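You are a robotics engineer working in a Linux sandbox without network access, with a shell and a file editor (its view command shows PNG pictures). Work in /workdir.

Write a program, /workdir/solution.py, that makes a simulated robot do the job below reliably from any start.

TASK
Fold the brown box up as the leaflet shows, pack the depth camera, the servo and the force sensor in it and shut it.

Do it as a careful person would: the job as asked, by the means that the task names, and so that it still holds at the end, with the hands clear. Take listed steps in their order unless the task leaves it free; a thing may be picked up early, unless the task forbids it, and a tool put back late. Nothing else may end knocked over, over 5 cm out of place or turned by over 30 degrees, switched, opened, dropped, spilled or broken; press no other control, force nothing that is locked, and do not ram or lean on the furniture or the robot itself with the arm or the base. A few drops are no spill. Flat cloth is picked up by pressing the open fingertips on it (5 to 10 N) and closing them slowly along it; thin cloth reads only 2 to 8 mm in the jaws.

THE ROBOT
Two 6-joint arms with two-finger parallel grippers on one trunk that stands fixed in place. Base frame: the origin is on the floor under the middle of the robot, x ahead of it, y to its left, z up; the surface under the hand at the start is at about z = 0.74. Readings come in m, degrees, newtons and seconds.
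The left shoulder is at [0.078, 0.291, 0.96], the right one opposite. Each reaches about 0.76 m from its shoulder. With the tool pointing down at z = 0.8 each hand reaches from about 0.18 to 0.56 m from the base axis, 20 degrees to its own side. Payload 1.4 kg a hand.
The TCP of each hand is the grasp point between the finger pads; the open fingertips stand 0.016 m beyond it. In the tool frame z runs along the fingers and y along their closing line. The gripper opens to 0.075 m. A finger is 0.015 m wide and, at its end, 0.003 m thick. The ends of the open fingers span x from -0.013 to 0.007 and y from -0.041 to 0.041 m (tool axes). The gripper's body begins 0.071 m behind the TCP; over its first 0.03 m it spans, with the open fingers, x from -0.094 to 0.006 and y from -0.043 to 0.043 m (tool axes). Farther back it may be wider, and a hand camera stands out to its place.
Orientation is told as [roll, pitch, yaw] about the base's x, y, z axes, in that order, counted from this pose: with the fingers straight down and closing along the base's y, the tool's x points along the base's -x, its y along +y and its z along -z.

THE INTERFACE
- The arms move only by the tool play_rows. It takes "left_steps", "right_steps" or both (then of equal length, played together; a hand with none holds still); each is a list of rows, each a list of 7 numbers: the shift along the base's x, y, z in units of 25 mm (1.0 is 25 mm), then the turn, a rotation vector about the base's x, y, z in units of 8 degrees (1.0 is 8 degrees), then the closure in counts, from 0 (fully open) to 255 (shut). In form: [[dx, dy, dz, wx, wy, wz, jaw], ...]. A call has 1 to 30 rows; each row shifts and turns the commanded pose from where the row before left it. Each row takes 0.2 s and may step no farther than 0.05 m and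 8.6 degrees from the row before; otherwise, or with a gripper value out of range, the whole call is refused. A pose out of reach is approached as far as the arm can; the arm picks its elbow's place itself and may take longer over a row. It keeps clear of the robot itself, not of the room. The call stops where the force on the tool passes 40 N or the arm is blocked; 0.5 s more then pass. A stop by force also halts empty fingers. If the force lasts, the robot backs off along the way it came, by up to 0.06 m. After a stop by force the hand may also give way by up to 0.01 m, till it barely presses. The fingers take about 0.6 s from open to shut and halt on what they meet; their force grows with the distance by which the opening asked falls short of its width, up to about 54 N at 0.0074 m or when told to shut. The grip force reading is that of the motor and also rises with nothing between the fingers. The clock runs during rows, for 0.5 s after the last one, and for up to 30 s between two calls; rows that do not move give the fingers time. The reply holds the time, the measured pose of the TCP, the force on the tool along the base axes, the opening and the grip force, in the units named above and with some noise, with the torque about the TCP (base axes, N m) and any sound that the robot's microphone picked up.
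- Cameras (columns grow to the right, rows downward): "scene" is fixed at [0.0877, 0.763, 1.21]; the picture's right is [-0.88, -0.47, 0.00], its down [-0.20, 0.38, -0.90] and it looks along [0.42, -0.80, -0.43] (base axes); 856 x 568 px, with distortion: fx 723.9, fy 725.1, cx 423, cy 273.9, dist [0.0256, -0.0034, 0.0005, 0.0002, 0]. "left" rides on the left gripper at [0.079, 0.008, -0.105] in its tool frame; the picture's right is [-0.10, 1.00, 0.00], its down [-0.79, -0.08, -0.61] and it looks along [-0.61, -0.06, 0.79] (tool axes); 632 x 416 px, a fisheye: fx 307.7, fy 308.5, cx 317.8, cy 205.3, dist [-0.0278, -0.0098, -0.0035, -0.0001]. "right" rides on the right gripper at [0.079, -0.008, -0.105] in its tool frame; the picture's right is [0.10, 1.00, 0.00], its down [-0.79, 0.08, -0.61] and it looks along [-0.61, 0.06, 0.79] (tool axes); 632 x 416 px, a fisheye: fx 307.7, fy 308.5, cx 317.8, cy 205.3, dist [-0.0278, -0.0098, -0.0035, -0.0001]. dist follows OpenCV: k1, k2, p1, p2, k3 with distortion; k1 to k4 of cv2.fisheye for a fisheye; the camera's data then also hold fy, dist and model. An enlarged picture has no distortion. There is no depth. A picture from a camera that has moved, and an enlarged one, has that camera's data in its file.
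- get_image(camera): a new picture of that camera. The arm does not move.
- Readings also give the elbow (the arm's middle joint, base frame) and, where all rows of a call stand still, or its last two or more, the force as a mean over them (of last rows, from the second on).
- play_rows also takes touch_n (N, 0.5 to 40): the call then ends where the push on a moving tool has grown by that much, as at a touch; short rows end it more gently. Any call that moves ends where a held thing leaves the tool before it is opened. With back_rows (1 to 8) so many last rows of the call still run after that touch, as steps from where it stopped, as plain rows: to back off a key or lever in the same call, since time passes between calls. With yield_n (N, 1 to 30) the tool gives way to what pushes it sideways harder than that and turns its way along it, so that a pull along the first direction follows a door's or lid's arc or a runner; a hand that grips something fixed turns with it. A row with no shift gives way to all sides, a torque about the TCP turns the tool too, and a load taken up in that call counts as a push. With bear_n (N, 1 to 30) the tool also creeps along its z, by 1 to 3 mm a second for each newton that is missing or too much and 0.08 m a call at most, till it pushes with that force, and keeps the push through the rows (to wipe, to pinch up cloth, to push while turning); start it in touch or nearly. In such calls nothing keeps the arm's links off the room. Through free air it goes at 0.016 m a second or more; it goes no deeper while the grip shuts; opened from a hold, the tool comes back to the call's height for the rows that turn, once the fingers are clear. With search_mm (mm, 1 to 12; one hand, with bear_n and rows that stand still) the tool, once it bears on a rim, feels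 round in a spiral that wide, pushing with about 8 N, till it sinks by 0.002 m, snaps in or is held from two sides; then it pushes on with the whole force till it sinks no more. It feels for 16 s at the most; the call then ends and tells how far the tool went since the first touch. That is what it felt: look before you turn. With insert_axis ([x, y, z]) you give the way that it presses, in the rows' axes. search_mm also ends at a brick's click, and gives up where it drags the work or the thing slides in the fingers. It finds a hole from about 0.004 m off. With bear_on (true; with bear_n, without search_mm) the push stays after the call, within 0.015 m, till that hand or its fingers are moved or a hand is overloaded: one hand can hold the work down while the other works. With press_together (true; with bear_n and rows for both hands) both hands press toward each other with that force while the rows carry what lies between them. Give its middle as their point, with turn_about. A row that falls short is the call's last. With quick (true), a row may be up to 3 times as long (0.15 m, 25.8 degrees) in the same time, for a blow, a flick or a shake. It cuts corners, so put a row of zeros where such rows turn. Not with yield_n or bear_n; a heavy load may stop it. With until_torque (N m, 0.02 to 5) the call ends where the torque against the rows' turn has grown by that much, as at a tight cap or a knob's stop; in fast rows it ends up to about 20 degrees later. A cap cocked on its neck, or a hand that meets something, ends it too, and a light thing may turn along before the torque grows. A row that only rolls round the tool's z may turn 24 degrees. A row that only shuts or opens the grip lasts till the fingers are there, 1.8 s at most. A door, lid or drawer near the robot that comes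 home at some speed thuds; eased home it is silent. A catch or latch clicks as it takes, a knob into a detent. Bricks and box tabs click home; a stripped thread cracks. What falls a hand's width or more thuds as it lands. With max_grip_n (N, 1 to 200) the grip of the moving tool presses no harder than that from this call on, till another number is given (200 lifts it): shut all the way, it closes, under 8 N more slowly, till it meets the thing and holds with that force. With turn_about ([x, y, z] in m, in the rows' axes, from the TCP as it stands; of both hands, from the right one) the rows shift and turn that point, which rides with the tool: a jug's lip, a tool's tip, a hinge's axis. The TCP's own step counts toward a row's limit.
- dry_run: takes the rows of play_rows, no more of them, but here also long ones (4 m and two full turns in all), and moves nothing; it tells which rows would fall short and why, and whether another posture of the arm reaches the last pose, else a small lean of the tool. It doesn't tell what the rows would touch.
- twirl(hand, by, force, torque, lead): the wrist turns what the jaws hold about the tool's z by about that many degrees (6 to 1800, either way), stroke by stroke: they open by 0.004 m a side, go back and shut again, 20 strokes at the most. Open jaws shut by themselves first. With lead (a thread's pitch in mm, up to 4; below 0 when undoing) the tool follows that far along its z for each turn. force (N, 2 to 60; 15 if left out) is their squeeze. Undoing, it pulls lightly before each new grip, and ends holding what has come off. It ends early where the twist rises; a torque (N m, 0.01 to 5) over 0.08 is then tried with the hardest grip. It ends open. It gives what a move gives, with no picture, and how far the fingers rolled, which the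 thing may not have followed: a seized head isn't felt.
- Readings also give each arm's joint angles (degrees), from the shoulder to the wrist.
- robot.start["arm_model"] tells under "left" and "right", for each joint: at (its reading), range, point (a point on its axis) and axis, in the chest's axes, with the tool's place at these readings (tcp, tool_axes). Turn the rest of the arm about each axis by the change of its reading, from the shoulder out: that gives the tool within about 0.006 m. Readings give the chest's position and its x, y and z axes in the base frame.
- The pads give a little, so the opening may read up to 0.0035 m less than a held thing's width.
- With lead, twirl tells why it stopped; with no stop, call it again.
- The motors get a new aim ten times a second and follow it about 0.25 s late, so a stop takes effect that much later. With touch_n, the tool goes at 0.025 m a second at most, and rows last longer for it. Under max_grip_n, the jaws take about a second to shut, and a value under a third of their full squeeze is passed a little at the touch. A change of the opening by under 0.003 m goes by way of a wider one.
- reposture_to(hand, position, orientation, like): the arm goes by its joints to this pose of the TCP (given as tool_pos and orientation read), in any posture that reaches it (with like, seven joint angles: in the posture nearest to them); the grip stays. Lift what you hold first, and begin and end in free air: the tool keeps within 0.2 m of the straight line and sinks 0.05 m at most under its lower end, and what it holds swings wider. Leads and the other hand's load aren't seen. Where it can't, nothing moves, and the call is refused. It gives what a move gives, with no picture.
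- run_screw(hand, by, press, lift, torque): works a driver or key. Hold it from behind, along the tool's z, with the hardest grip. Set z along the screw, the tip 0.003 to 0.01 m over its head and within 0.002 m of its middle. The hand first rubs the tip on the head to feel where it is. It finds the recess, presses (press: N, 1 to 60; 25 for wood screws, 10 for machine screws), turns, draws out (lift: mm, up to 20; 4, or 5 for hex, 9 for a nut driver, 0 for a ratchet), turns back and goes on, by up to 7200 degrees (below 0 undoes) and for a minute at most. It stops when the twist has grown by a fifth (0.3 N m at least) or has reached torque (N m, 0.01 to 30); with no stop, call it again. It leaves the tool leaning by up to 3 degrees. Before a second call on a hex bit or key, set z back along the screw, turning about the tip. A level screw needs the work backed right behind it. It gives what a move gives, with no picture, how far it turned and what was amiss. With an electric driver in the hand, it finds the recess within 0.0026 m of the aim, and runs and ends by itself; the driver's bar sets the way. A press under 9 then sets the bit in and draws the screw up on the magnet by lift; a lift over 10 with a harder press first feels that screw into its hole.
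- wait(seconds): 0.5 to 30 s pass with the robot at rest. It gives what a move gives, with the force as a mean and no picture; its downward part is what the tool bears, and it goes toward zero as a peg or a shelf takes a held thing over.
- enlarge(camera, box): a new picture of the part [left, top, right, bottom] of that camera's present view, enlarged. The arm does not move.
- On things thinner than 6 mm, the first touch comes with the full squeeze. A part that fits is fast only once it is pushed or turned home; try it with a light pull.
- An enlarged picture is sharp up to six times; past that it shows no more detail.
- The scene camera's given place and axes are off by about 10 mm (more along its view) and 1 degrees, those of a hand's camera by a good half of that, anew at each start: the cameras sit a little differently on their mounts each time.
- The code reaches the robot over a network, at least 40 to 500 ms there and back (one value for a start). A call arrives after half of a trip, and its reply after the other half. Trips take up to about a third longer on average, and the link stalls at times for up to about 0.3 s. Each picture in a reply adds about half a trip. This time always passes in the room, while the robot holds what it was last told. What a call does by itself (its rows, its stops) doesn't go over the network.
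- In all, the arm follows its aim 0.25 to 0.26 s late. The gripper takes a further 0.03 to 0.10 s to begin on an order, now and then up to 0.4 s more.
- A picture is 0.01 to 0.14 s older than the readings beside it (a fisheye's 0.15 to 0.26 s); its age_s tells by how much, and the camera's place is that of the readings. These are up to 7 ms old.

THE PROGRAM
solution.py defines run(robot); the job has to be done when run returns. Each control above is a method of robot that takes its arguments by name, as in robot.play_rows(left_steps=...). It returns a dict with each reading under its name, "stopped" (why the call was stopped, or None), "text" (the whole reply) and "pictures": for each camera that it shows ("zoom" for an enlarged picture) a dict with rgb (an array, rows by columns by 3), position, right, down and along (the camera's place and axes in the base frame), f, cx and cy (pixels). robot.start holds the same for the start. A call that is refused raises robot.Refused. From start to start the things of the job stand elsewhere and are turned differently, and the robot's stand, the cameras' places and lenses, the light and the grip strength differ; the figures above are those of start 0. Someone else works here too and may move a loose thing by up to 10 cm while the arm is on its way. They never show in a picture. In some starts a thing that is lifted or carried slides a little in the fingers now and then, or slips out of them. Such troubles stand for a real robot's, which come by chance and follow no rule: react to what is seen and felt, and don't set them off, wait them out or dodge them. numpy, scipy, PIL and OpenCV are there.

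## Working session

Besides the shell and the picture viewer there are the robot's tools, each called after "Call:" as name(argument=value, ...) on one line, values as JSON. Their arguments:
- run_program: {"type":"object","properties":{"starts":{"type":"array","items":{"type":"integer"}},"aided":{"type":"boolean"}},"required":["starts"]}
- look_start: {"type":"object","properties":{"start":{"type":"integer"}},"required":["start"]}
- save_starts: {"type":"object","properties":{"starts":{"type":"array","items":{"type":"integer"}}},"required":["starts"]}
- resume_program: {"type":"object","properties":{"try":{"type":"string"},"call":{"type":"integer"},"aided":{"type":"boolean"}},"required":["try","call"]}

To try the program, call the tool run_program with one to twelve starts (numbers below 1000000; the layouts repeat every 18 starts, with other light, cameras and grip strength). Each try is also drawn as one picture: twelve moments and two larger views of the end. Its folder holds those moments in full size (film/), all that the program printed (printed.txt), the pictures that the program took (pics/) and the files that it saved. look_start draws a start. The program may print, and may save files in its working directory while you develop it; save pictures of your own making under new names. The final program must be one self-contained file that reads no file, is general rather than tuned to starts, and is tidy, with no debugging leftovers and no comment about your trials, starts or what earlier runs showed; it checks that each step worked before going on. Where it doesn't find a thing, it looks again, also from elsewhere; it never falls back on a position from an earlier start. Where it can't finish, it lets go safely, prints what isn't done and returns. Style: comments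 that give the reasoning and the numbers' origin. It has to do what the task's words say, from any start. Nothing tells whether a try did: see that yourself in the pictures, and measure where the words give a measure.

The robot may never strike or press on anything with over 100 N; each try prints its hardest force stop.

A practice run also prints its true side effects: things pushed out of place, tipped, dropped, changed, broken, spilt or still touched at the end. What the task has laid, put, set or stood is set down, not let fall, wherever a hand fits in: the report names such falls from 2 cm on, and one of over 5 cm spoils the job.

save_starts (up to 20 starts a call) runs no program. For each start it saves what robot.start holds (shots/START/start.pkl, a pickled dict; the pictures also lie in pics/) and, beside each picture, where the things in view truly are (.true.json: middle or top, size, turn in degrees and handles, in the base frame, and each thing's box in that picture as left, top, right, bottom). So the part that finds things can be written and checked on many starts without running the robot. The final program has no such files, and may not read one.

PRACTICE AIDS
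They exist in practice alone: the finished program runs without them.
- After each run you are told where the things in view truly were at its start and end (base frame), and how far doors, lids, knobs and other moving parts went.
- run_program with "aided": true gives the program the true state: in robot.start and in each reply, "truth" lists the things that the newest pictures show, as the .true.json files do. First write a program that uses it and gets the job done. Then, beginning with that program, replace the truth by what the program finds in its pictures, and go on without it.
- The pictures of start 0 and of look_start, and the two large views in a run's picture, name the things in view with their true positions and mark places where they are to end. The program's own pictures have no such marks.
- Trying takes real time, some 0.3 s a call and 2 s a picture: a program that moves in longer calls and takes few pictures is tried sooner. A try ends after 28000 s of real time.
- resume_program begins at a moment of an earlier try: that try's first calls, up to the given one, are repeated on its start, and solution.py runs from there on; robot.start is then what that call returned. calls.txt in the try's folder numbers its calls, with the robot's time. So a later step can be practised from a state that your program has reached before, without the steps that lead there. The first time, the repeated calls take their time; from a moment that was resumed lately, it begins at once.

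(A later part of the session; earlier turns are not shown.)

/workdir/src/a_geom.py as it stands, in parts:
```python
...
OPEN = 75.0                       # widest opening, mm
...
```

```bash
cd /workdir && ./ct 070 | cut -c1-900
```

```text
54  drag s+:13,25,38,67/70,77/81,79/84 s-:0,-1,28,77,84 drag be+:86 be-:87 fe+:90 fe-:89 sqs-:84 to:15/-0+18 raise_f crease_ roll_ov w+:17,34,73,87 fl:24,45,64 w-:28,78,92 recover raise_b raise_b pack!T1899  recover pack pack pack shut press_a 2309 DONE
55  aside aside drag s+:20,42*,83 s-:27,79,84 be+:83,90 be-:88 fe+:89 fe-:93 sqs-:84 to:16/-0+19 raise_f crease_ roll_ov drag w+:24,75,89 fl:24,46,64 w-:28,78,86,91 recover raise_b raise_b pack pack pack pack shut shut!T2144  recover!T2186  recover!T2222  recover!T2259  recover!T2296  2296 EXC shut the lid Trouble('the
56  aside drag s+:13,22,34,70,77/82,77/83 s-:24,78,84 be+:88 be-:89 fe+:89 fe-:91 sqs-:83 to:16/-0+18 raise_f crease_ roll_ov drag w+:18,36,72,87 fl:24,48,64 w-:!T1366  recover w-:!T1424  recover w-:!T1483  recover w-:!T1541  recover w-:!T1599  recover w-:!T1657  recover w-:!T1715  recover w-:!T1773  recover w-:!T1832  recover w-:!T1891  recover w-:!T1951  recover w-:!T2010  recover w-:!T2067  recover w-:!T2126  recover 2159 EXC fold a wing in
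57  drag!T70  recover drag s+:!T186  recover s+:32,76,77/82,77/84 s-:-1*,26,77,81 drag be+:87 be-:89 fe+:83,89 fe-:93 sqs+:69 sqs-:84 to:16/-1+20 raise_f crease_ roll_ov* roll_ov* roll_ov roll_ov roll_ov* 1252 EXC roll the inner wall
61  aside drag s+:19,37,72,81 s-:29,78,85 drag be+:87 be-:87 fe+:90 fe-:91 sqs-:85 to:12/-0+15,24/1+26 raise_f crease_ roll_ov w+:17,35,72,92 fl:28,49 w-:28,78,91 recover raise_b raise_b pack pack pack pack shut shut!T2075  recover shut!T2185  recover shut!T2294  recover shut!T2402  recover 2439 EXC shut the lid Trouble('it
62  aside aside drag drag s+:16,27,66,80,83 s-:28,78,81 be+:86 be-:88 fe+:86 fe-:89 sqs-:82 to:-1/1+0*,11/-0+14,18/-1+21 raise_f crease_ roll_ov aside!T1243  recover aside aside drag w+:15,31,66,89 fl:-0*,23,46,64 drag* drag w-:28,81,95 recover raise_b pack pack pack shut* press_a* press_a press_a** press_a 2913 EXC shut the lid Trouble('it
64  aside drag s+:16,26*,42*,80,78/82 s-:19,46,82 drag be+:84,86 be-:88 fe+:89 fe-:90 sqs-:82 to:16/-0+18 raise_f crease_ roll_ov w+:25,77,88 fl:24,46,63 w-:!T1332  recover w-:!T1392  recover w-:27,29!T1491  recover w-:33,80,93 recover raise_b raise_b pack pack pack pack!T2093  recover shut 2288 DONE
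65  aside drag s+:29,78,83 s-:19,37,69,83 be+:88 be-:86 fe+:91 fe-:89 sqs+:83 to:17/-0+20 raise_f crease_ roll_ov drag w-:19,37,67/74,89 fl:26,48/44,66 w+:28,78,89 recover raise_b raise_b pack pack!T2055  recover pack pack aside pack pack shut press_a!T2469  recover press_a!T2533  recover press_a!T2597  recover press_a!T2661  recover 2695 EXC shut the lid Trouble('it
66  aside aside drag drag s+:-2,19,37*,**!T412  recover!T412  recover!T412  recover!T412  recover!T412  recover!T412  recover!T412  recover!T412  recover!T412  recover!T412  recover!T412  recover!T412  412 EXC fold a side up
68  aside drag s+:18,33*,73,78,77/81 s-:-1,25,80,83 be+:87 be-:86 fe+:88 fe-:90 sqs+:82 sqs-:83 to:15/-0+19 raise_f crease_ roll_ov w+:20,40,91 fl:24,47,66 drag w-:28,78,90 recover raise_b raise_b pack pack pack shut press_a 2281 DONE
69  aside drag s+:1*,16,24,37,69,79/83,84 s-:28,76 drag s-:78!T566  recover s-:78!T616  recover s-:78!T665  recover s-:83 be+:83,88 be-:88 fe+:90 fe-:88 sqs-:83 to:16/-0+19 raise_f crease_ roll_ov w+:21,40,87 fl:1*,27,49 w-:10,7/13!T1535  recover w-:1/13!T1598  recover w-:-1/13!T1659  recover w-:-0/13!T1719  recover w-:35,75,89 recover raise_b raise_b pack pack pack pack pack pack shut shut!T2488  recover!T2524  recover!T2557  recover!T2591  recover!T2624  2624 EXC shut the lid Trouble('the
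71  aside drag drag s+:13,25,41*,75/78,76/83,81 s-:21,71,81 drag be+:87 be-:86 fe+:90 fe-:88 sqs-:82 to:16/-1+19 raise_f crease_ roll_ov latch w+:20,30*,67,94 fl:26,48,64 w-:!T1478  recover drag w-:9*,34/38,78*,95 recover raise_b raise_b raise_b 2133 EXC raise the back wall
```

```bash
cd /workdir && for s in 55 62; do t=$(grep -m1 ' SHUT' runs/070_start$s/log.txt | awk '{print $1}'); V=1 FROM=$t TO=$((t+125)) ./lg 070_start$s 70 190 | grep -v 'travel\|settle\|tour\|thing'; done
```

```text
070_start55/log.txt
1953 STAGE lid 1953.9
1953 SHUT
1953   use shut right [-1 0] [3 14.8 26.2] 0s
1953   use shut left [1 0] [0 30.1 39.4] 0s
1958   look 145 L 197/222 [425 70 -175] [-19 -4 -1] 
1962    . bear l [4 -67 48] [-3 1 5] g 0 30 
1963    . bear l [4 -68 46] [1 2 11] g 0 29 
1976    . shut r [1 154 68] [-1 -0 2] g 0 22 
1988    . shut r [1 53 61] [-5 -4 3] g 71.7 0 li=54 be-=90
1990    . shut l [1 -105 72] [-0 -0 -2] g 0 29 
1991    . shut l [1 -106 89] [0 -0 -3] g 0 30 
1992    . shut r [0 50 53] [1 0 4] g 71.7 0 li=62
1993   look 146 L 133/180 [426 70 -174] [-18 -3 -0]  li=63/62
1996    . both l [5 -74 91] [-4 1 2] g 0 29 r [1 47 47] [0 0 4] g 71.7 0 li=68
1997    . both l [2 -65 85] [-1 1 2] g 0 30 r [1 46 46] [-3 -2 2] g 71.6 0 li=70
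1999    . both l [3 -58 82] [-0 4 3] g 0 29 r [2 42 46] [5 -1 1] g 71.6 0 ba=89 li=72 fl=67
2000    . both l [4 -52 80] [-3 6 3] g 0 30 r [2 40 48] [-6 -6 0] g 71.9 2 ba=85 li=76 fl=80
2002    . both l [5 -53 70] [-0 9 16] g 0 30 r [3 40 43] [-5 -8 9] g 71.6 0 li=78 fl=86
2004    . both l [2 -76 79] [2 -1 -2] g 0 29 r [1 44 43] [-2 -0 0] g 71.6 0 fl=64
2005    . shut l [3 -105 89] [2 0 -2] g 0 29 
2006    . shut r [2 47 48] [-0 -0 -2] g 71.6 0 li=76
2007   look 147 L 141/157 [427 69 -174] [-17 -3 -0]  ba=89/85! li=71/76!
2010    . both l [2 -70 99] [-5 1 1] g 0 29 r [2 52 50] [-4 -2 0] g 71.5 0 li=72
2012    . both l [2 -62 93] [-0 0 2] g 0 29 r [2 49 52] [6 4 0] g 71.5 1 li=69
2013    . both l [3 -53 90] [-6 2 1] g 0 29 r [3 45 54] [4 1 -2] g 71.5 0 ba=84 li=71 fl=70
2015    . both l [3 -47 87] [-5 4 2] g 0 30 r [3 44 55] [1 -1 -2] g 71.8 2 fl=85
2017    . both l [3 -52 64] [-1 3 3] g 0 30 r [4 42 46] [-3 -6 4] g 71.8 1 li=76 fl=93
2018    . both l [2 -79 60] [2 -1 -3] g 0 29 r [4 43 39] [1 1 3] g 71.7 0 li=81 fl=64
2020    . both l [3 -87 73] [2 -0 -2] g 0 29 r [4 42 36] [-2 -3 5] g 71.5 1 li=83 fl=59
2025    . press_lid l [0 -48 84] [-6 2 -0] g 15.6 0 
2030    . bear l [5 -59 52] [-1 1 9] g 15.6 0 ba=90 li=87 fl=22
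2031    . bear l [4 -60 50] [2 -1 13] g 15.7 0 fl=8
2040    . shut r [1 89 79] [7 3 -2] g 74.9 0 
2042    . ease_off l [8 -60 75] [1 0 -2] g 15.9 0 ba=87 li=80 fl=24
2043    . shut l [6 -61 119] [1 0 -2] g 75.2 0 ba=82 li=65 fl=26
2077   look 148 L 103/118,172/197,147/179,204/227,0/0,31/32,57/142,170/211 [429 42 -174] [-18 -3 -0]  ba=60/52! li=45/53! fl=38/28! be+=89/88 w+=89/89 be-=87/88? w-=99/92!
2077 SHUT
2077   use shut right [-1 0] [3 13.1 25.6] 0s
2077   use shut left [1 0] [3 30.1 38.4] 0s
070_start62/log.txt
2375   look 169 R 152/171 [432 80 -177] [4 -0 -1]  be+=99/86! be-=96/89!
2375 STAGE lid 2375.2
2375 SHUT
2375   use shut right [-1 0] [0 18.5 29.4] 0s
2375   use shut left [1 0] [3 29.3 38.8] 0s
2387   look 170 L 93/206 FAIL [433 64 -177] [3 -1 0]  ba=44/34! li=1/-2! be+=99/86! be-=95/88!
2387   look 170 L 200/235 [433 64 -177] [3 -1 0]  ba=32/34 li=1/-2! fl=62/51? be+=90/86! w+=94/89? be-=92/88! w-=96/96?
2391   look 171 L 205/237 [432 63 -177] [2 -2 -0]  li=1/-2! be+=90/86!
2398    . bear l [3 -67 48] [-0 3 4] g 0 46 
2399    . bear l [3 -65 48] [-4 4 7] g 0 46 
2401    . bear l [3 -67 46] [1 2 11] g 0 46 
2413    . shut r [6 167 50] [4 -2 -4] g 0.2 34 
2426    . shut r [-0 43 70] [-4 -3 3] g 71.3 0 ba=91 li=50 be-=90
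2429    . shut l [1 -104 72] [1 -1 -2] g 0 46 
2430    . shut l [1 -105 90] [1 -0 -2] g 0 46 
2431    . shut r [-1 41 63] [0 -1 4] g 71.3 0 li=56
2433   look 172 L 92/97 [433 63 -177] [3 -2 0]  li=58/56 fl=55/52! w+=94/89!
2436    . both l [3 -74 96] [-1 -0 0] g 0 46 r [1 37 51] [1 -0 3] g 71.4 1 li=65
2437    . both l [1 -68 91] [1 1 1] g 0 46 r [1 37 51] [0 -2 2] g 71.4 1 
2439    . both l [2 -58 83] [0 4 3] g 0 46 r [0 35 52] [-7 -7 1] g 71.4 2 fl=90
2440    . both l [2 -53 80] [-3 5 4] g 0 45 r [1 34 52] [6 -3 1] g 71.6 1 fl=108
2442    . both l [2 -55 63] [0 3 3] g 0 46 r [2 33 45] [-3 -8 7] g 71.6 2 li=70 fl=114
2444    . both l [1 -79 60] [-1 -0 -2] g 0 46 r [1 33 40] [-5 -5 8] g 71.6 2 li=73 fl=95
2445    . both l [0 -88 74] [0 -0 -3] g 0 46 r [1 31 38] [-4 -6 9] g 71.6 1 
2451    . press_lid l [-1 -50 85] [-4 2 1] g 15.8 0 
2457 TEXT stopped in row 4 (left hand): the force on the tool passed its limit at 42 N (the readings are from after the stop); the commanded pose is now the measured one []
2457   resync left play [-3.9 -4.5 32.5] 2.3
2457    . bear l [2 -51 79] [2 -0 13] g 15.8 0 to=94 in=85 ba=86 li=79 fl=88
2458    . bear l [1 -52 78] [-0 0 24] g 15.8 0 
2468    . shut r [-2 79 97] [2 2 -2] g 75 0 
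2470    . ease_off l [2 -54 95] [1 -1 -3] g 16.2 0 
2471    . shut l [1 -55 138] [-6 2 -1] g 74.6 0 
2488 TEXT None [right hand out of reach, approached as far as the arm can: row 1 (row 1: joint 4 at its end (1 is at the shoulder); short by 0.003 m and 2.0 degrees)]
2488   resync left play [-27.1 -23.1 2.9] 73.9
2488   resync right play [-22.5 22.4 23.9] 78.6
```

```bash
cd /workdir && cat src/c_track.py
```

```text
# ---------------------------------------------------------------- seeing
APEXES = np.array([[4.7, -39.8, 16], [4.7, 39.8, 16]]) * MM    # the open fingers' corners, tool axes


def tint(pictures):
    """A camera's colour cast. The white table is the bluest large thing that it sees."""
    rgb = np.float32([picture['rgb'][::4, ::4] for picture in pictures]).reshape(-1, 3)
    rgb = rgb[rgb.max(1) < 245]
    white = np.median(rgb[rgb[:, 2] >= np.percentile(rgb[:, 2], 85)], 0)
    return white / white.mean()


def brownness(rgb):
    """Card gives about 0.2 in any light, the table and the fingers about 0."""
    return (rgb[..., 0] - rgb[..., 2]) / (rgb.sum(-1) + 20)


def square(size):
    return np.ones((size, size), np.uint8)


class View:
    """A picture of a hand's camera, with the arm's joints at that time. clear: where no hand can be."""

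    def __init__(self, eye, picture, q, cast, clear=0):
        self.eye, self.q, self.lens = eye, q, Lens(picture)
        self.rgb = rgb = cv2.GaussianBlur(np.float32(picture['rgb']), (0, 0), 0.6) / np.float32(cast)
        soft = cv2.GaussianBlur(rgb, (0, 0), 1.0)
        card = (brownness(soft) > 0.1) & (soft[..., 1] > 0.55 * soft[..., 0]) & (soft[..., 0] > 20)
        level = max(np.percentile(np.r_[0, soft[..., 0][card]], 70), 0.6 * np.percentile(soft, 95))
        # Hands hide what lies behind them, so nothing is concluded where the picture is dark grey.
        dark = np.uint8(~card & (soft.max(2) < 0.56 * level))
        dark = cv2.dilate(cv2.morphologyEx(dark, cv2.MORPH_OPEN, square(5)), square(7), borderValue=1)
        self.free = np.float32(1 - dark * (1 - clear))
        self.card = (2 * np.float32(card) - 1) * self.free      # 1 card, -1 something else, 0 hidden


def edge_scores(view, at, normal, band, offsets, cut):
    """How well each edge's picture, shifted along its normal by each offset, is explained
    by: card, then a dark cut of band pixels, then anything else."""
    if len(at) == 0:
        return np.zeros((0, len(offsets)))
    blur = max(1.0, 0.8 * (offsets[1] - offsets[0]))
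    s = -3 * blur + np.linspace(0, 1, 12) * (band[:, None] + 6 * blur)
    card = 0.5 - 0.5 * np.tanh(0.85 * s / blur)
    beyond = 0.5 + 0.5 * np.tanh(0.85 * (s - band[:, None]) / blur)
    model = card + np.where(cut, 0.4, 1.0)[:, None] * (1 - card - beyond)
    basis = np.linalg.qr(np.stack([model, beyond], -1))[0]
    along = s[:, None, :, None] + offsets[None, :, None, None]
    pixels = at[:, None, None] + normal[:, None, None] * along
    seen = sample(view.rgb, pixels).astype(float)
    mean = seen.mean(2)
    gain = ((basis.transpose(0, 2, 1)[:, None] @ seen) ** 2).sum((2, 3)) / 12 - (mean ** 2).sum(-1)
    is_card = np.clip((brownness(seen[:, :, :2].mean(2)) - 0.06) / 0.05, 0, 1)
    return np.sqrt(np.maximum(gain, 0)) / (norm(mean) + 30) * is_card * sample(view.free, pixels[:, :, 8])


def finger_apex(bright, near):
    """The pixel of a fingertip, in the brightest of many pictures: only the hand stays dark."""
    left, top, zoom = int(near[0]) - 45, int(near[1]) - 40, 4
    patch = cv2.resize(bright[top:top + 100, left:left + 90], None, fx=zoom, fy=zoom)
    level = (np.percentile(patch[-20 * zoom:], 10) + np.median(patch[:50 * zoom])) / 2
    labels = cv2.connectedComponents(np.uint8(patch < level))[1]
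    rows, cols = np.nonzero(labels == np.bincount(labels[-1], minlength=2)[1:].argmax() + 1)
    tip = np.array([cols[rows < rows.min() + 3 * zoom].mean(), rows.min()])
    return (tip + 0.5) / zoom - 0.5 + [left, top]


class Tracker:
    """One iterated Kalman filter for both arms' errors and the box's state."""

    ARM = len(Chain.SPREAD)
    BOX = slice(2 * ARM, 2 * ARM + 5 + len(PANELS))
    PLACE = BOX.start + np.array([0, 1, 5])
    JITTER = np.r_[[0.5 * MM] * 3, [0.002] * 3]     # what the error model leaves unexplained

    def __init__(self, chains, mounts):
        self.chains, self.mounts, self.unhidden, self.fixed = chains, mounts, {}, {}
        self.x = np.r_[Chain.USUAL, Chain.USUAL, np.zeros(11 + len(PANELS))]
        self.cov = np.diag(np.r_[Chain.SPREAD, Chain.SPREAD, [1e-4] * (5 + len(PANELS)), self.JITTER] ** 2)

    def arm_slice(self, eye):
        return slice(eye * self.ARM, (eye + 1) * self.ARM)

    def errors(self, eye):
        return self.x[self.arm_slice(eye)]

    def shape(self):
        return Shape(self.x[self.BOX].copy())

    def reset(self, index, value, spread):
        self.x[index] = value
        self.cov[index, :] = self.cov[:, index] = 0
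        self.cov[index, index] = np.square(spread)

    def crease(self, name):
        return self.BOX.start + 5 + PANELS[name].index

    def spread(self, name):
        """How unsure a crease's angle is, in degrees."""
        return np.degrees(np.sqrt(self.cov[self.crease(name), self.crease(name)]))

    def guess(self, name, angle, spread):
        self.reset(self.crease(name), np.radians(angle), np.radians(spread))

    def loosen(self):
        """Since the last look the box may have been moved, and its bent creases may have crept."""
        self.reset(self.PLACE, self.x[self.PLACE], [0.02, 0.02, 0.1])
        creases = np.arange(self.BOX.start + 6, self.BOX.stop)
        self.cov[creases, creases] += (0.02 * (np.abs(self.x[creases]) > 0.02)) ** 2
        self.fix(self.fixed)

    def fix(self, angles):
        """From now on these creases can't move."""
        self.fixed = angles
        for name, angle in angles.items():
            self.guess(name, angle, 0.5)

    def camera(self, view, x=None):
        """The camera's true place and axes, and its twist for each entry of the state."""
        x = self.x if x is None else x
        err, chain = x[self.arm_slice(view.eye)], self.chains[view.eye]
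        p, R, axes, points = chain.true(view.q, err)
        at, facing = self.mounts[view.eye]
        R = rot(x[-3:]) @ R
        place = p + x[-6:-3] + R @ (at + err[17:20])
        twists = np.zeros((6, len(x)))
        twists[:, self.arm_slice(view.eye)] = np.hstack([
            spins(axes, points), shifts(np.eye(3)), spins(np.eye(3), points[0]),
            (spins(axes, points) * chain.levers(p, R, axes, points))[:, 1:], shifts(R.T), spins(R.T, place)])
        twists[:, -6:] = np.hstack([shifts(np.eye(3)), spins(np.eye(3), p)])
        return place, R @ rot(err[20:23]) @ facing, twists

    def correct(self, H, miss, noise):
        """A plain Kalman step for measurements that differ by miss from what was expected."""
        gain = self.cov @ H.T @ np.linalg.inv(H @ self.cov @ H.T + np.eye(len(miss)) * noise ** 2)
        self.x += gain @ miss
        self.cov -= gain @ H @ self.cov
        self.cov = (self.cov + self.cov.T) / 2

    def see_fingers(self, views):
        """Ties a camera to its hand by where its views show the open fingertips."""
        eye, lens, bright = views[0].eye, views[0].lens, np.max([view.rgb.max(2) for view in views], 0)
        self.unhidden[eye] = np.float32(cv2.erode(np.uint8(bright > 0.55 * np.percentile(bright, 75)), square(9)))
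        at, facing = self.mounts[eye]
        mount = np.arange(17, 23) + eye * self.ARM

        def apexes(err):
            return lens.pixels((APEXES - at - err[:3]) @ rot(err[3:]) @ facing).ravel()

        now = apexes(self.x[mount])
        H = np.zeros((4, len(self.x)))
        H[:, mount] = np.array([apexes(self.x[mount] + 1e-5 * way) - now for way in np.eye(6)]).T / 1e-5
        self.correct(H, np.r_[finger_apex(bright, now[:2]), finger_apex(bright, now[2:])] - now, 0.7)

    @staticmethod
    def silhouette(view, state):
        place, axes = view.camera
        shape, drawn = Shape(state), np.zeros(view.card.shape, np.uint8)
        points = np.einsum('nij,nj->ni', shape.R[RIM_PANEL], RIM_AT) + shape.t[RIM_PANEL]
        pixels = np.int32(view.lens.pixels((points - place) @ axes) * 4)
        for loop in np.split(pixels, np.flatnonzero(np.diff(RIM_PANEL)) + 1):
            cv2.fillPoly(drawn, [loop], 1, shift=2)
        return drawn

    def overlap(self, view, state):
        """How well the box's silhouette in a state covers the card in the view, in pixels."""
        drawn = self.silhouette(view, state)
        return cv2.mean(view.card, drawn)[0] * cv2.countNonZero(drawn)

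    def slide(self, view, x, first):
        """Moves the box over the table, in steps from first down, till its silhouette fits."""
        x = x.copy()
        view.camera = self.camera(view, x)[:2]
        state, best = x[self.BOX], self.overlap(view, x[self.BOX])
        way = Shape(state).R[0][:2, 0]
        # Shifts, and turns about the front wall, the base and the lid.
        moves = np.array([[1, 0, 0], [0, 1, 0], [0.7, 0.7, 0], [0.7, -0.7, 0]] + [[*way * k, 6] for k in (-0.7, 0, 1)])
        while first > 1.5 * MM:
            tries = np.tile(state, (2 * len(moves), 1))
            tries[:, [0, 1, 5]] += np.vstack([moves, -moves]) * first
            scores = [self.overlap(view, tried) for tried in tries]
            if max(scores) > best + 30:
                state[:], best = tries[np.argmax(scores)], max(scores)
            else:
                first /= 2
        return x

    def sweep(self, views, first, second):
        """Sets two creases, of which one hangs on the other, to where the silhouette fits best."""
        creases, x, rated = [self.crease(first), self.crease(second)], self.x.copy(), []
        for view in views:
            view.camera = self.camera(view)[:2]
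        for x[creases] in np.radians(np.mgrid[0:91:10, 0:101:10].reshape(2, -1).T):
            rated.append((sum(self.overlap(view, x[self.BOX]) for view in views), *x[creases]))
        self.x[creases] = max(rated)[1:]

    def expect(self, view, x, panels=None):
        """The edges that the view should show in state x, and how they move with the state."""
        place, axes, twists = self.camera(view, x)
        shape = Shape(x[self.BOX])
        rim, far, out, along, use = shape.edges(place)

        def pixels(points):
            return view.lens.pixels((points - place) @ axes)

        use &= sample(view.free, pixels(rim)) > 0.99
        keep = np.flatnonzero(use if panels is None else use & panels[EDGE_PANEL])
        nearer = rim[keep] + np.where(EDGE_CUT[keep, None], -out[keep], 4 * unit(place - rim[keep])) * MM
        keep = keep[~shape.hides(place, nearer, EDGE_PANEL[keep])]
        rim, far, out, along = rim[keep], far[keep], out[keep], along[keep]
        at = pixels(rim)
        slope = np.stack([pixels(rim + 1e-5 * way) - at for way in np.eye(3)], -1) / 1e-5
        normal = unit(np.einsum('nij,nj->ni', slope, along))[:, ::-1] * [1, -1]
        pull = np.einsum('ni,nij->nj', normal, slope)
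        sign = np.sign((pull * out).sum(1))[:, None]
        normal, pull = normal * sign, pull * sign
        band = np.abs(dot(pull, far - rim))
        # A panel seen edge-on shows only its cut: then whichever side has card counts as its face.
        beyond = at + normal * band[:, None]
        swap = ((dot(out, unit(cross(cross(along, place - rim), along))) > 0.98)
                & (sample(view.card, beyond + 3 * normal) > sample(view.card, at - 3 * normal)))[:, None]
        at, normal, pull = np.where(swap, beyond, at), np.where(swap, -normal, normal), np.where(swap, -pull, pull)
        wrench = np.hstack([pull, cross(rim, pull)])
        H = -wrench @ twists
        H[:, self.BOX] = wrench @ shape.twists() * np.c_[np.ones((len(keep), 6)), HANGS_ON[EDGE_PANEL[keep]]]
        return keep, at, normal, band, H

    def scan(self, view, x, name, angles, panels):
        """How well a view bears out each of a crease's angles, going by the edges of some panels."""
        x, k, scores = x.copy(), self.crease(name), []
        view.camera = self.camera(view, x)[:2]
        for x[k] in angles:
            keep, at, normal, band, _ = self.expect(view, x, panels)
            edges = edge_scores(view, at, normal, band, np.arange(-1.5, 1.6, 1), EDGE_CUT[keep]).max(1)
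            crowd = np.exp(-(norm(at[:, None] - at) / 6) ** 2).sum(1)
            scores.append(((np.clip(edges / 0.12, 0, 1.5) - 0.35) / crowd).sum() + self.overlap(view, x[self.BOX]) / 60)
        return np.array(scores)

    def fit(self, view, x, reach, panels=None):
        """Fits the state to the view's edges, sought within each reach (pixels) in turn.
        Gives the state, its covariance, the edges in view and which of them were found."""
        x, prior = x.copy(), np.linalg.inv(self.cov)
        for radius in reach:
            keep, at, normal, band, H = self.expect(view, x, panels)
            step = max(0.5, radius / 12)
            offsets = np.arange(-radius, radius + 0.01, step)
            score = edge_scores(view, at, normal, band, offsets, EDGE_CUT[keep])
            # Beyond an edge of the silhouette there should be no more card.
            view.camera, beyond = self.camera(view, x)[:2], at + normal * (band[:, None] + 4)
            outer = sample(self.silhouette(view, x[self.BOX]), beyond) == 0
            farther = beyond[:, None, None] + normal[:, None, None] * (offsets[:, None] + [1, 5, 9])[..., None]
            score *= 1 - 0.7 * outer[:, None] * (sample(view.card, farther).max(2) > 0)
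            best = np.clip((score * (1 - 0.4 * (offsets / radius) ** 2)).argmax(1), 1, len(offsets) - 2)
            low, top, high = (score[np.arange(len(keep)), best + k] for k in (-1, 0, 1))
            miss = offsets[best] + step * np.clip(0.5 * (high - low) / np.maximum(2 * top - low - high, 1e-6), -1, 1)
            trust = np.clip((top - 0.02) / 0.06, 0, 1)
            # Neighbouring points err alike, so each counts for less than its own noise would allow.
            noise, change = max(2.0, radius / 2), np.zeros(len(x))
            for scale in (4, 2, 1, 1, 1):
                left = miss - H @ change
                weight = trust / (1 + (left / (scale * max(0.8, radius / 6))) ** 2) ** 2 / noise ** 2
                info = prior + (H.T * weight) @ H
                change = np.linalg.solve(info, (H.T * weight) @ miss + prior @ (self.x - x))
            x += change
        return x, np.linalg.inv(info), keep, (np.abs(left) < 1.5 + 0.3 * band) & (trust > 0.3), outer

    def follow(self, *views):
        """Updates the state from views of the box at rest. False, with nothing changed, if none bears it out."""
        def hanging(names):
            return HANGS_ON[:, [PANELS[name].index - 1 for name in names]].any(1)

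        doubt = [name for name in list(PANELS)[1:] if self.spread(name) > 5]
        before, fits = (self.x.copy(), self.cov.copy()), [self.x] * len(views)
        for first in (16 * MM, 64 * MM):
            self.reset(np.arange(-6, 0), 0, self.JITTER)
            fits = [self.fit(view, self.slide(view, x, first), (14, 8, 5), ~hanging(doubt))[0] for view, x in zip(views, fits)]
            for done, name in enumerate(doubt, 1):
                k, spread = self.crease(name), np.radians(self.spread(name))
                angles = self.x[k] + np.arange(-3 * spread, 3 * spread, np.radians(2))
                angles, panels = angles[(angles > -0.4) & (angles < 2.2)], hanging([name]) & ~hanging(doubt[done:])
                scores = sum(self.scan(view, x, name, angles, panels) for view, x in zip(views, fits))
                for x in fits:
                    x[k] = angles[np.argmax(scores - ((angles - self.x[k]) / spread) ** 2)]
                self.reset(k, x[k], np.radians(2.5))
            borne = False
            for view, x in zip(views, fits):
                self.reset(np.arange(-6, 0), 0, self.JITTER)
                x, cov, keep, found, outer = self.fit(view, x, (8, 5, 3, 3))
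                view.last = x, keep, found, outer
                if found[outer].sum() > max(40, 0.7 * outer.sum()):
                    self.x, self.cov, borne = x, cov, True
            if borne:
                return True
            self.x, self.cov = before[0].copy(), before[1].copy()
        return False
```

```bash
cd /workdir && for s in 61 69 54 68 64 65; do t=$(grep -m1 ' SHUT' runs/070_start$s/log.txt | awk '{print $1}'); V=1 FROM=$((t+20)) TO=$((t+135)) ./lg 070_start$s 70 150 | grep -v 'travel\|settle\|tour\|thing\|use \|resync\|TEXT\|shut l\|ease' | sed 's/ g 0 [0-9]*//; s/ g 7[0-9.]* [0-9]//; s/   \. //; s/ [0-9/,]\{30,\}//' | head -19; done
```

```text
070_start61/log.txt
1918 shut r [2 154 72] [-0 -1 2] 
1930 shut r [1 50 64] [2 1 4] li=51 be+=90
1934 shut r [-1 47 57] [-0 -1 4] li=58
1935   look 144 L 135/166 [432 91 -173] [-2 3 -0]  li=61/58 fl=43/48!
1938 both l [-1 -74 100] [-0 0 -2] g 0.1 35 r [-0 45 50] [-1 -0 4] li=66
1939 both l [-0 -69 95] [-3 1 0] g 0.1 34 r [1 43 50] [-1 -1 2] 
1941 both l [0 -57 84] [-6 4 2] g 0.1 34 r [0 40 51] [-6 -6 3] ba=85 li=72 fl=65
1943 both l [0 -53 83] [-5 6 2] g 0.1 34 r [1 40 52] [-1 -4 2] fl=78
1944 both l [0 -56 67] [-1 5 7] g 0.1 35 r [2 39 43] [-4 -9 8] li=78 fl=84
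1946 both l [-3 -79 63] [2 -0 -1] g 0.1 35 r [1 40 34] [1 1 3] li=85 fl=49
1947 both l [-2 -88 75] [1 -1 -2] g 0.1 35 r [1 40 31] [-0 -1 6] li=87 fl=45
1952 press_lid l [-4 -48 85] [-5 1 1] g 16 0 
1957 bear l [4 -58 52] [-2 1 9] g 15.9 0 li=90 fl=18
1958 bear l [3 -59 50] [-5 1 10] g 15.9 0 fl=10
1959 bear l [3 -59 49] [3 -1 16] g 15.9 0 fl=4
1969 shut r [-1 89 84] [7 3 -2] 
2002   look 145 L [432 90 -173] [-2 3 -0]  ba=87/61? li=9/55! fl=75/21! be+=88/88? w+=100/91! b
2002 SHUT
070_start69/log.txt
2351 shut r [-0 50 65] [-4 -3 4] li=52
2355 shut r [-1 47 58] [-0 0 3] li=59
2356   look 220 L 140/171 [428 82 184] [2 -5 -1]  li=60/59
2359 both l [4 -77 96] [4 -0 -1] r [-3 43 50] [-0 0 4] li=66
2360 both l [2 -69 91] [-2 2 2] r [-2 40 49] [-6 -5 2] 
2361 both l [3 -59 83] [-1 4 4] r [-1 39 50] [-6 -6 3] ba=87 li=70 fl=68
2363 both l [3 -55 79] [-0 6 3] r [-1 40 50] [6 -4 3] ba=85 li=74 fl=78
2364 both l [3 -57 67] [1 6 11] r [-0 39 43] [0 -8 7] li=78 fl=84
2366 both l [1 -79 61] [2 -1 -0] r [-1 39 36] [-2 -2 3] ba=89 li=81 fl=49
2367 both l [2 -88 74] [-0 -0 -3] r [-1 39 31] [-2 -2 5] li=84 fl=47
2372 press_lid l [0 -49 84] [-5 2 0] g 16 0 
2376 bear l [3 -57 52] [1 -1 10] g 16 0 li=87 fl=21
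2377 bear l [3 -57 50] [-4 2 12] g 15.9 0 fl=12
2386 shut r [-5 86 86] [6 2 -2] 
2419   look 221 L [427 82 184] [1 -5 -0]  ba=67/52! li=32/52! fl=66/26! be+=88/88? w+=89/87 be
2419 SHUT
2451   look 229 L 157/229 FAIL [429 84 184] [3 -3 -0]  li=32/52! fl=66/26!
2451   look 229 L 182/233 [429 84 183] [3 -3 -1]  ba=66/52? li=29/52! fl=54/26! be+=91/88 w+=87/87 be-=85/89? w-=83/90?
070_start54/log.txt
2089 bear l [3 -67 48] [-1 1 5] 
2090 bear l [2 -70 45] [-4 -1 10] 
2101 shut r [3 166 48] [2 -1 0] 
2114 shut r [-1 51 62] [-1 -2 4] ba=91 li=54 be+=90
2119 shut r [-2 48 54] [1 1 4] li=62
2120   look 161 L 132/152 [416 71 -175] [7 -1 0]  li=62/62 w+=94/88! be-=87/90!
2123 both l [5 -76 94] [-2 0 0] r [-3 46 48] [0 -1 4] li=67
2124 both l [2 -69 89] [-2 1 2] r [-2 44 48] [-6 -3 3] 
2125 both l [1 -58 83] [0 2 4] r [-2 40 51] [1 -1 2] ba=89 fl=72
2127 both l [1 -52 79] [0 4 3] r [-2 41 51] [4 -1 1] ba=85 li=74 fl=88
2128 both l [3 -56 62] [-0 3 3] r [-0 40 42] [1 -6 6] li=79 fl=91
2130 both l [-0 -80 60] [6 -0 -2] r [-1 40 38] [1 -3 7] li=81
2131 both l [1 -90 73] [1 1 -3] r [-1 39 32] [1 -1 6] li=86
2137 press_lid l [-1 -52 84] [-4 2 -0] g 16.1 0 
2141 bear l [4 -60 49] [-2 1 4] g 16 0 li=92 fl=88
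2142 bear l [4 -60 47] [-1 -0 6] g 16 0 
2143 bear l [4 -60 46] [2 -1 13] g 16 0 
2153 shut r [-5 89 81] [4 2 -2] 
070_start68/log.txt
2038 bear l [0 -66 49] [-1 0 3] g 0.2 34 
2039 bear l [1 -64 48] [1 2 5] g 0.2 33 
2040 bear l [1 -63 48] [-2 4 8] g 0.2 34 
2041 bear l [-0 -66 47] [-1 -2 6] g 0.2 34 
2042 bear l [0 -66 47] [3 -0 10] g 0.2 34 
2043 bear l [0 -66 46] [-3 -1 12] g 0.2 34 
2052 shut r [3 154 69] [-4 -0 1] g 0.2 33 
2064 shut r [1 50 63] [-0 -1 5] li=55 be+=90
2069 shut r [-1 46 55] [-0 -1 4] li=63
2070   look 147 L 128/147 [403 67 -176] [-4 4 1]  li=63/63 fl=61/64! be-=86/90!
2073 both l [1 -74 94] [-4 0 -1] g 0.2 34 r [-1 46 50] [-0 0 4] li=67
2074 both l [-1 -66 88] [-3 1 1] g 0.2 34 r [-0 44 50] [2 0 3] 
2076 both l [-0 -56 85] [-4 3 1] g 0.2 34 r [0 41 52] [-1 -3 2] ba=88 fl=75
2077 both l [0 -52 82] [-2 5 2] g 0.2 34 r [1 40 53] [-4 -6 1] fl=92
2079 both l [0 -54 65] [-0 3 4] g 0.2 34 r [2 40 43] [-4 -8 4] ba=86 li=80
2081 both l [-1 -78 62] [5 -1 -3] g 0.2 34 r [1 40 38] [0 -2 6] li=82
2082 both l [-2 -87 75] [1 -1 -3] g 0.2 34 r [1 40 34] [0 -2 6] li=86
2087 press_lid l [-4 -48 86] [-3 2 0] g 16 0 
070_start64/log.txt
2157   look 183 L 202/229 [420 93 179] [4 -5 -1]  ba=33/46! li=19/1!
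2164 bear l [1 -66 48] [0 0 2] g 0.1 31 
2164 bear l [0 -64 48] [-0 1 5] g 0.1 30 
2166 bear l [-0 -67 46] [-1 0 9] g 0.1 31 
2167 bear l [-0 -67 46] [-1 0 11] g 0.1 30 
2178 shut r [2 153 69] [1 -0 1] g 0.1 32 
2189 shut r [1 53 63] [0 -1 4] li=53 be+=90
2194 shut r [-1 49 53] [0 -0 4] li=63
2195   look 184 L 154/163 [419 92 179] [3 -6 -1]  li=63/63 fl=57/64!
2197 both l [2 -74 91] [-1 1 -1] g 0.1 31 r [-2 46 48] [-1 -0 4] li=67
2198 both l [-1 -66 88] [0 1 3] g 0.1 31 r [-2 46 48] [-7 -4 2] 
2200 both l [0 -56 85] [-0 3 4] g 0.1 31 r [-2 41 50] [-6 -4 2] ba=86 li=71 fl=71
2201 both l [-0 -51 81] [-4 5 4] g 0.1 31 r [-2 41 51] [1 -2 2] ba=84 li=73 fl=92
2203 both l [1 -54 64] [0 3 3] g 0.1 30 r [-1 39 43] [-4 -8 4] li=78 fl=97
2204 both l [-3 -79 61] [2 -0 -2] g 0.1 31 r [-1 40 37] [-4 -3 7] li=82 fl=92
2205 both l [-2 -89 73] [-0 -1 -3] g 0.1 31 r [-2 40 34] [-1 -3 9] li=84
2210 press_lid l [-4 -48 84] [-6 3 0] g 15.8 0 
2215 bear l [6 -57 60] [1 1 26] g 15.7 0 w-=87
070_start65/log.txt
2340 shut r [3 -105 72] [0 1 -2] g 0.1 25 
2341 shut r [3 -107 89] [1 -0 -2] g 0.1 25 
2344   look 157 R 66/113 FAIL [415 -77 -1] [6 10 4]  li=67/64 fl=56/62!
2344   look 157 R 111/136 [413 -75 -4] [4 12 1]  ba=96/90! li=60/64! fl=63/62 be+=89/90 w+=86/90! be-=89/90 w-=100/89!
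2349 both r [-1 -75 91] [-5 -1 0] g 0.1 25 l [-0 43 45] [3 -2 1] li=70
2351 both r [1 -67 86] [0 -0 2] g 0.1 25 l [-1 42 45] [4 -2 1] 
2353 both r [0 -57 83] [-2 -3 4] g 0.1 25 l [-1 36 49] [4 -1 0] ba=85 li=76 fl=68
2354 both r [-0 -54 81] [2 -7 3] g 0.1 25 l [-1 38 49] [-4 6 1] fl=80
2356 both r [-1 -55 74] [-1 -12 19] g 0.1 25 l [-2 37 43] [-3 10 8] li=78 fl=84
2358 both r [2 -77 81] [2 0 -3] g 0.1 25 l [-1 40 45] [2 -1 -0] fl=66
2360 shut r [3 -113 90] [0 0 -3] g 0.1 26 
2362   look 158 R 107/129 [412 -70 -5] [4 13 0]  ba=95/85! li=67/77! w-=100/89!
2366 both r [-1 -74 96] [-1 -1 -0] g 0.1 25 l [-0 44 51] [5 -3 -1] li=73
2368 both r [1 -63 93] [-1 0 2] g 0.1 26 l [-0 42 52] [-3 1 -1] li=69
2369 both r [1 -56 91] [-1 -3 4] g 0.1 25 l [-1 38 55] [-1 2 -2] ba=84 li=71 fl=74
2371 both r [0 -51 89] [-2 -5 3] g 0.1 25 l [-1 38 56] [-2 3 -2] fl=90
2373 both r [-1 -56 65] [-0 -4 4] g 0.1 25 l [-2 36 47] [1 6 5] li=78 fl=102
2375 both r [1 -79 61] [4 0 -2] g 0.1 26 l [-2 37 42] [-1 4 9] fl=88
```

```bash
cd /workdir
cat rv.py rall.py off.py; grep -h -A60 RAISE_BACK runs/070_start*/log.txt | grep 'look.*,.*,.*,' | sed 's/ [0-9/,]\{30,\}//' | cut -c1-150
```

```text
# rv.py RUN_startN:view ... : redo follow offline, draw to v/a.jpg
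from off import *
def load(spec):
    d,n=spec.split(':'); D=pickle.load(open(f'runs/{d}/view{int(n):03d}.pkl','rb'))
    S=pickle.load(open(sorted(glob.glob(f'runs/{d}/state_*.pkl'))[-1],'rb')); J=Job(None,S['start']); T=J.tracker; T.x,T.cov=D['x'].copy(),D['cov'].copy()
    T.unhidden={e:np.float32(m if m.shape[1]>200 else np.unpackbits(m,axis=1)) for e,m in S['unhidden'].items()}; load.args=D.get('more',[])+[D['args']]
    return T,[View(*a) for a in D.get('more',[])+[D['args']]],D['truth']
def errs(T,x,tr):
    S=Shape(x[T.BOX]); b=tr['brown box']
    return np.r_[(x[T.PLACE][:2]-b['centre'][:2])*1e3,(np.degrees(x[T.PLACE][2])-b['yaw']+180)%360-180].round(),['%s=%.0f/%.0f%s'%(n,S.angle[PANELS[n].index],tr[k]['now'],'?'*tr[k]['old']) for k,n in NAMES.items() if k in tr and abs(S.angle[PANELS[n].index]-tr[k]['now'])>2.5]
if __name__=='__main__':
    ims=[]
    for spec in sys.argv[1:]:
        T,vs,tr=load(spec); ok=T.follow(*vs); print(spec,ok,*errs(T,vs[-1].last[0],tr))
        for v in vs[-2:]:
            x,keep,found,outer=v.last; ims.append(draw(T,v,x,found,keep,spec+' %d/%d'%(found[outer].sum(),outer.sum())))
    sheet(ims,min(2,len(ims)))
# rall.py RUNGLOB [every] : redo all follows offline, list failures/large errors
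from rv import *
n=bad=0
for f in sorted(glob.glob(f'runs/{sys.argv[1]}/view*.pkl'))[::int((sys.argv[2:] or [1])[0])]:
    spec=f.split('/')[1]+':'+f[-7:-4]
    if 'more' not in pickle.load(open(f,'rb')) or int(f[-7:-4])<=16: continue
    T,vs,tr=load(spec); ok=T.follow(*vs); e,a=errs(T,T.x if ok else vs[-1].last[0],tr); n+=1
    a=[x for x in a if not x.endswith('?') and not x.startswith(('top','inner')) and abs(eval(x.split('=')[1].replace('/','-(')+')'))>4]
    if not ok or a or abs(e[:2]).max()>25: bad+=1; print(spec,ok,['%d/%d'%(v.last[2][v.last[3]].sum(),v.last[3].sum()) for v in vs][:3],e,*a[:4])
print(n,bad)
# offline helpers
import pickle,sys,time,glob,json
for f in sorted(glob.glob('/workdir/src/*.py')): exec(compile(open(f).read(),f,'exec'))
np.set_printoptions(precision=2,suppress=True,linewidth=200)
NAMES={'front wall':'front','wall top':'top','inner wall':'inner','back wall':'back','lid':'lid','lid flap':'flap'}
for _s,_n in ((1,'right'),(-1,'left')):
    for _a,_b in (('side','side'),('front ear','front ear'),('back ear','back ear'),('lid wing','wing')): NAMES[_n+' '+_a]=(_b,_s)
def true_state(T):
    b=T['brown box']; x=np.zeros(5+len(PANELS)); x[:2]=b['centre'][:2]; x[5]=np.radians(b['yaw'])
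    for k,n in NAMES.items():
        if k in T: x[5+PANELS[n].index]=np.radians(T[k]['now'])
    return x
def draw(T,v,x,found=None,keep0=None,text=''):
    im=np.uint8(np.clip(v.rgb[...,::-1]*(1-.3*(1-v.free[...,None])*[0,1,1]),0,255)).copy(); keep,at=T.expect(v,x)[:2]
    ok=set(keep0[found]) if found is not None else set()
    for k,p in zip(keep,at): cv2.circle(im,tuple(np.int32(p*4)),4,(0,255,0) if k in ok else (255,0,255),-1,shift=2)
    cv2.putText(im,text,(4,18),0,.6,(0,255,255),2); return im
def sheet(ims,cols=3,f='v/a.jpg',w=None):
    ims=[cv2.resize(i,(w,w*i.shape[0]//i.shape[1]),interpolation=cv2.INTER_AREA) if w else i for i in ims]
    while len(ims)%cols: ims.append(ims[0]*0)
    cv2.imwrite(f,np.vstack([np.hstack(ims[i:i+cols]) for i in range(0,len(ims),cols)]))
1755   look 125 L [415 74 -175] [7 -2 -0]  ba=21/40? li=27/0! fl=52/63! be+=91/88? w+=87/88 be-=92/89? w-=90/93!
1856   look 134 L [416 75 -174] [8 -3 -0]  ba=40/46? li=10/1! fl=54/63! be+=91/88? w+=89/88 be-=100/89? w-=95/93
1927   look 143 L [416 75 -174] [8 -3 -0]  ba=40/46? li=10/1! fl=54/63! be+=91/88? w+=89/88 be-=90/89? w-=95/93
1678   look 118 L [425 69 -175] [-18 -3 0]  ba=30/42! li=17/0! fl=59/63! be+=92/90 w+=87/90 be-=89/88? w-=93/93
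1786   look 127 L [426 71 -174] [-18 -3 -0]  ba=47/45 li=-1/1 fl=65/63 be+=92/90 w+=90/90 be-=88/88? w-=95/93
1620   look 116 L [431 83 -175] [-2 3 0]  ba=31/44? li=19/1! fl=40/48! be+=90/88? w+=92/92 be-=89/88? w-=94/93
1725   look 125 L [433 86 -174] [-2 3 1]  ba=39/46? li=11/1! fl=41/48! be+=89/88? w+=92/92 be-=87/88? w-=95/93
2214   look 153 L [430 80 -176] [2 -0 -0]  ba=40/45! li=8/1! fl=66/64 be+=98/86! w+=84/89! be-=95/89? w-=99/96!
1831   look 148 L [417 89 179] [2 -6 -0]  ba=31/44! li=18/1! fl=58/64! be+=91/88? w+=87/88 be-=92/90? w-=95/94
1933   look 157 L [419 92 179] [3 -6 -1]  ba=41/46! li=8/1! fl=63/64 be+=91/88? w+=88/88 be-=91/90? w-=98/94!
1825   look 115 L [410 -79 -3] [4 6 0]  ba=34/45? li=16/1! fl=62/65! be+=92/89? w+=91/90 be-=94/87? w-=89/89
1940   look 124 L [411 -81 -3] [4 6 1]  ba=41/46? li=9/1! fl=63/65 be+=92/89? w+=93/90! be-=93/87? w-=90/89
1751   look 120 L [403 65 -176] [-4 2 1]  ba=31/42! li=16/0! fl=60/64! be+=91/88! w+=89/90 be-=92/88? w-=90/91
1864   look 129 L [403 66 -176] [-4 3 1]  ba=41/45! li=7/0! fl=62/64 be+=92/88! w+=90/90 be-=88/88? w-=92/91
2044   look 190 L [427 78 183] [2 -5 -0]  ba=32/43! li=15/0! fl=44/48! be+=93/90? w+=84/87 be-=90/90? w-=89/90
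2150   look 199 L [427 82 184] [1 -5 -0]  ba=48/46 li=-1/1 fl=49/48 be+=93/90? w+=88/86 be-=91/90? w-=92/90
1914   look 139 L [458 77 181] [1 -3 -0]  ba=31/44? li=18/1! fl=57/64! be+=90/87 w+=92/92 be-=89/87? w-=93/95
2023   look 148 L [458 79 180] [1 -2 -1]  ba=18/46? li=39/1! fl=41/64! be+=90/87 w+=91/92 be-=87/87? w-=90/95!
2133   look 157 L [459 80 180] [1 -2 -1]  ba=12/46? li=45/1! fl=35/64! be+=91/87! w+=91/92 be-=87/87? w-=86/95!
```

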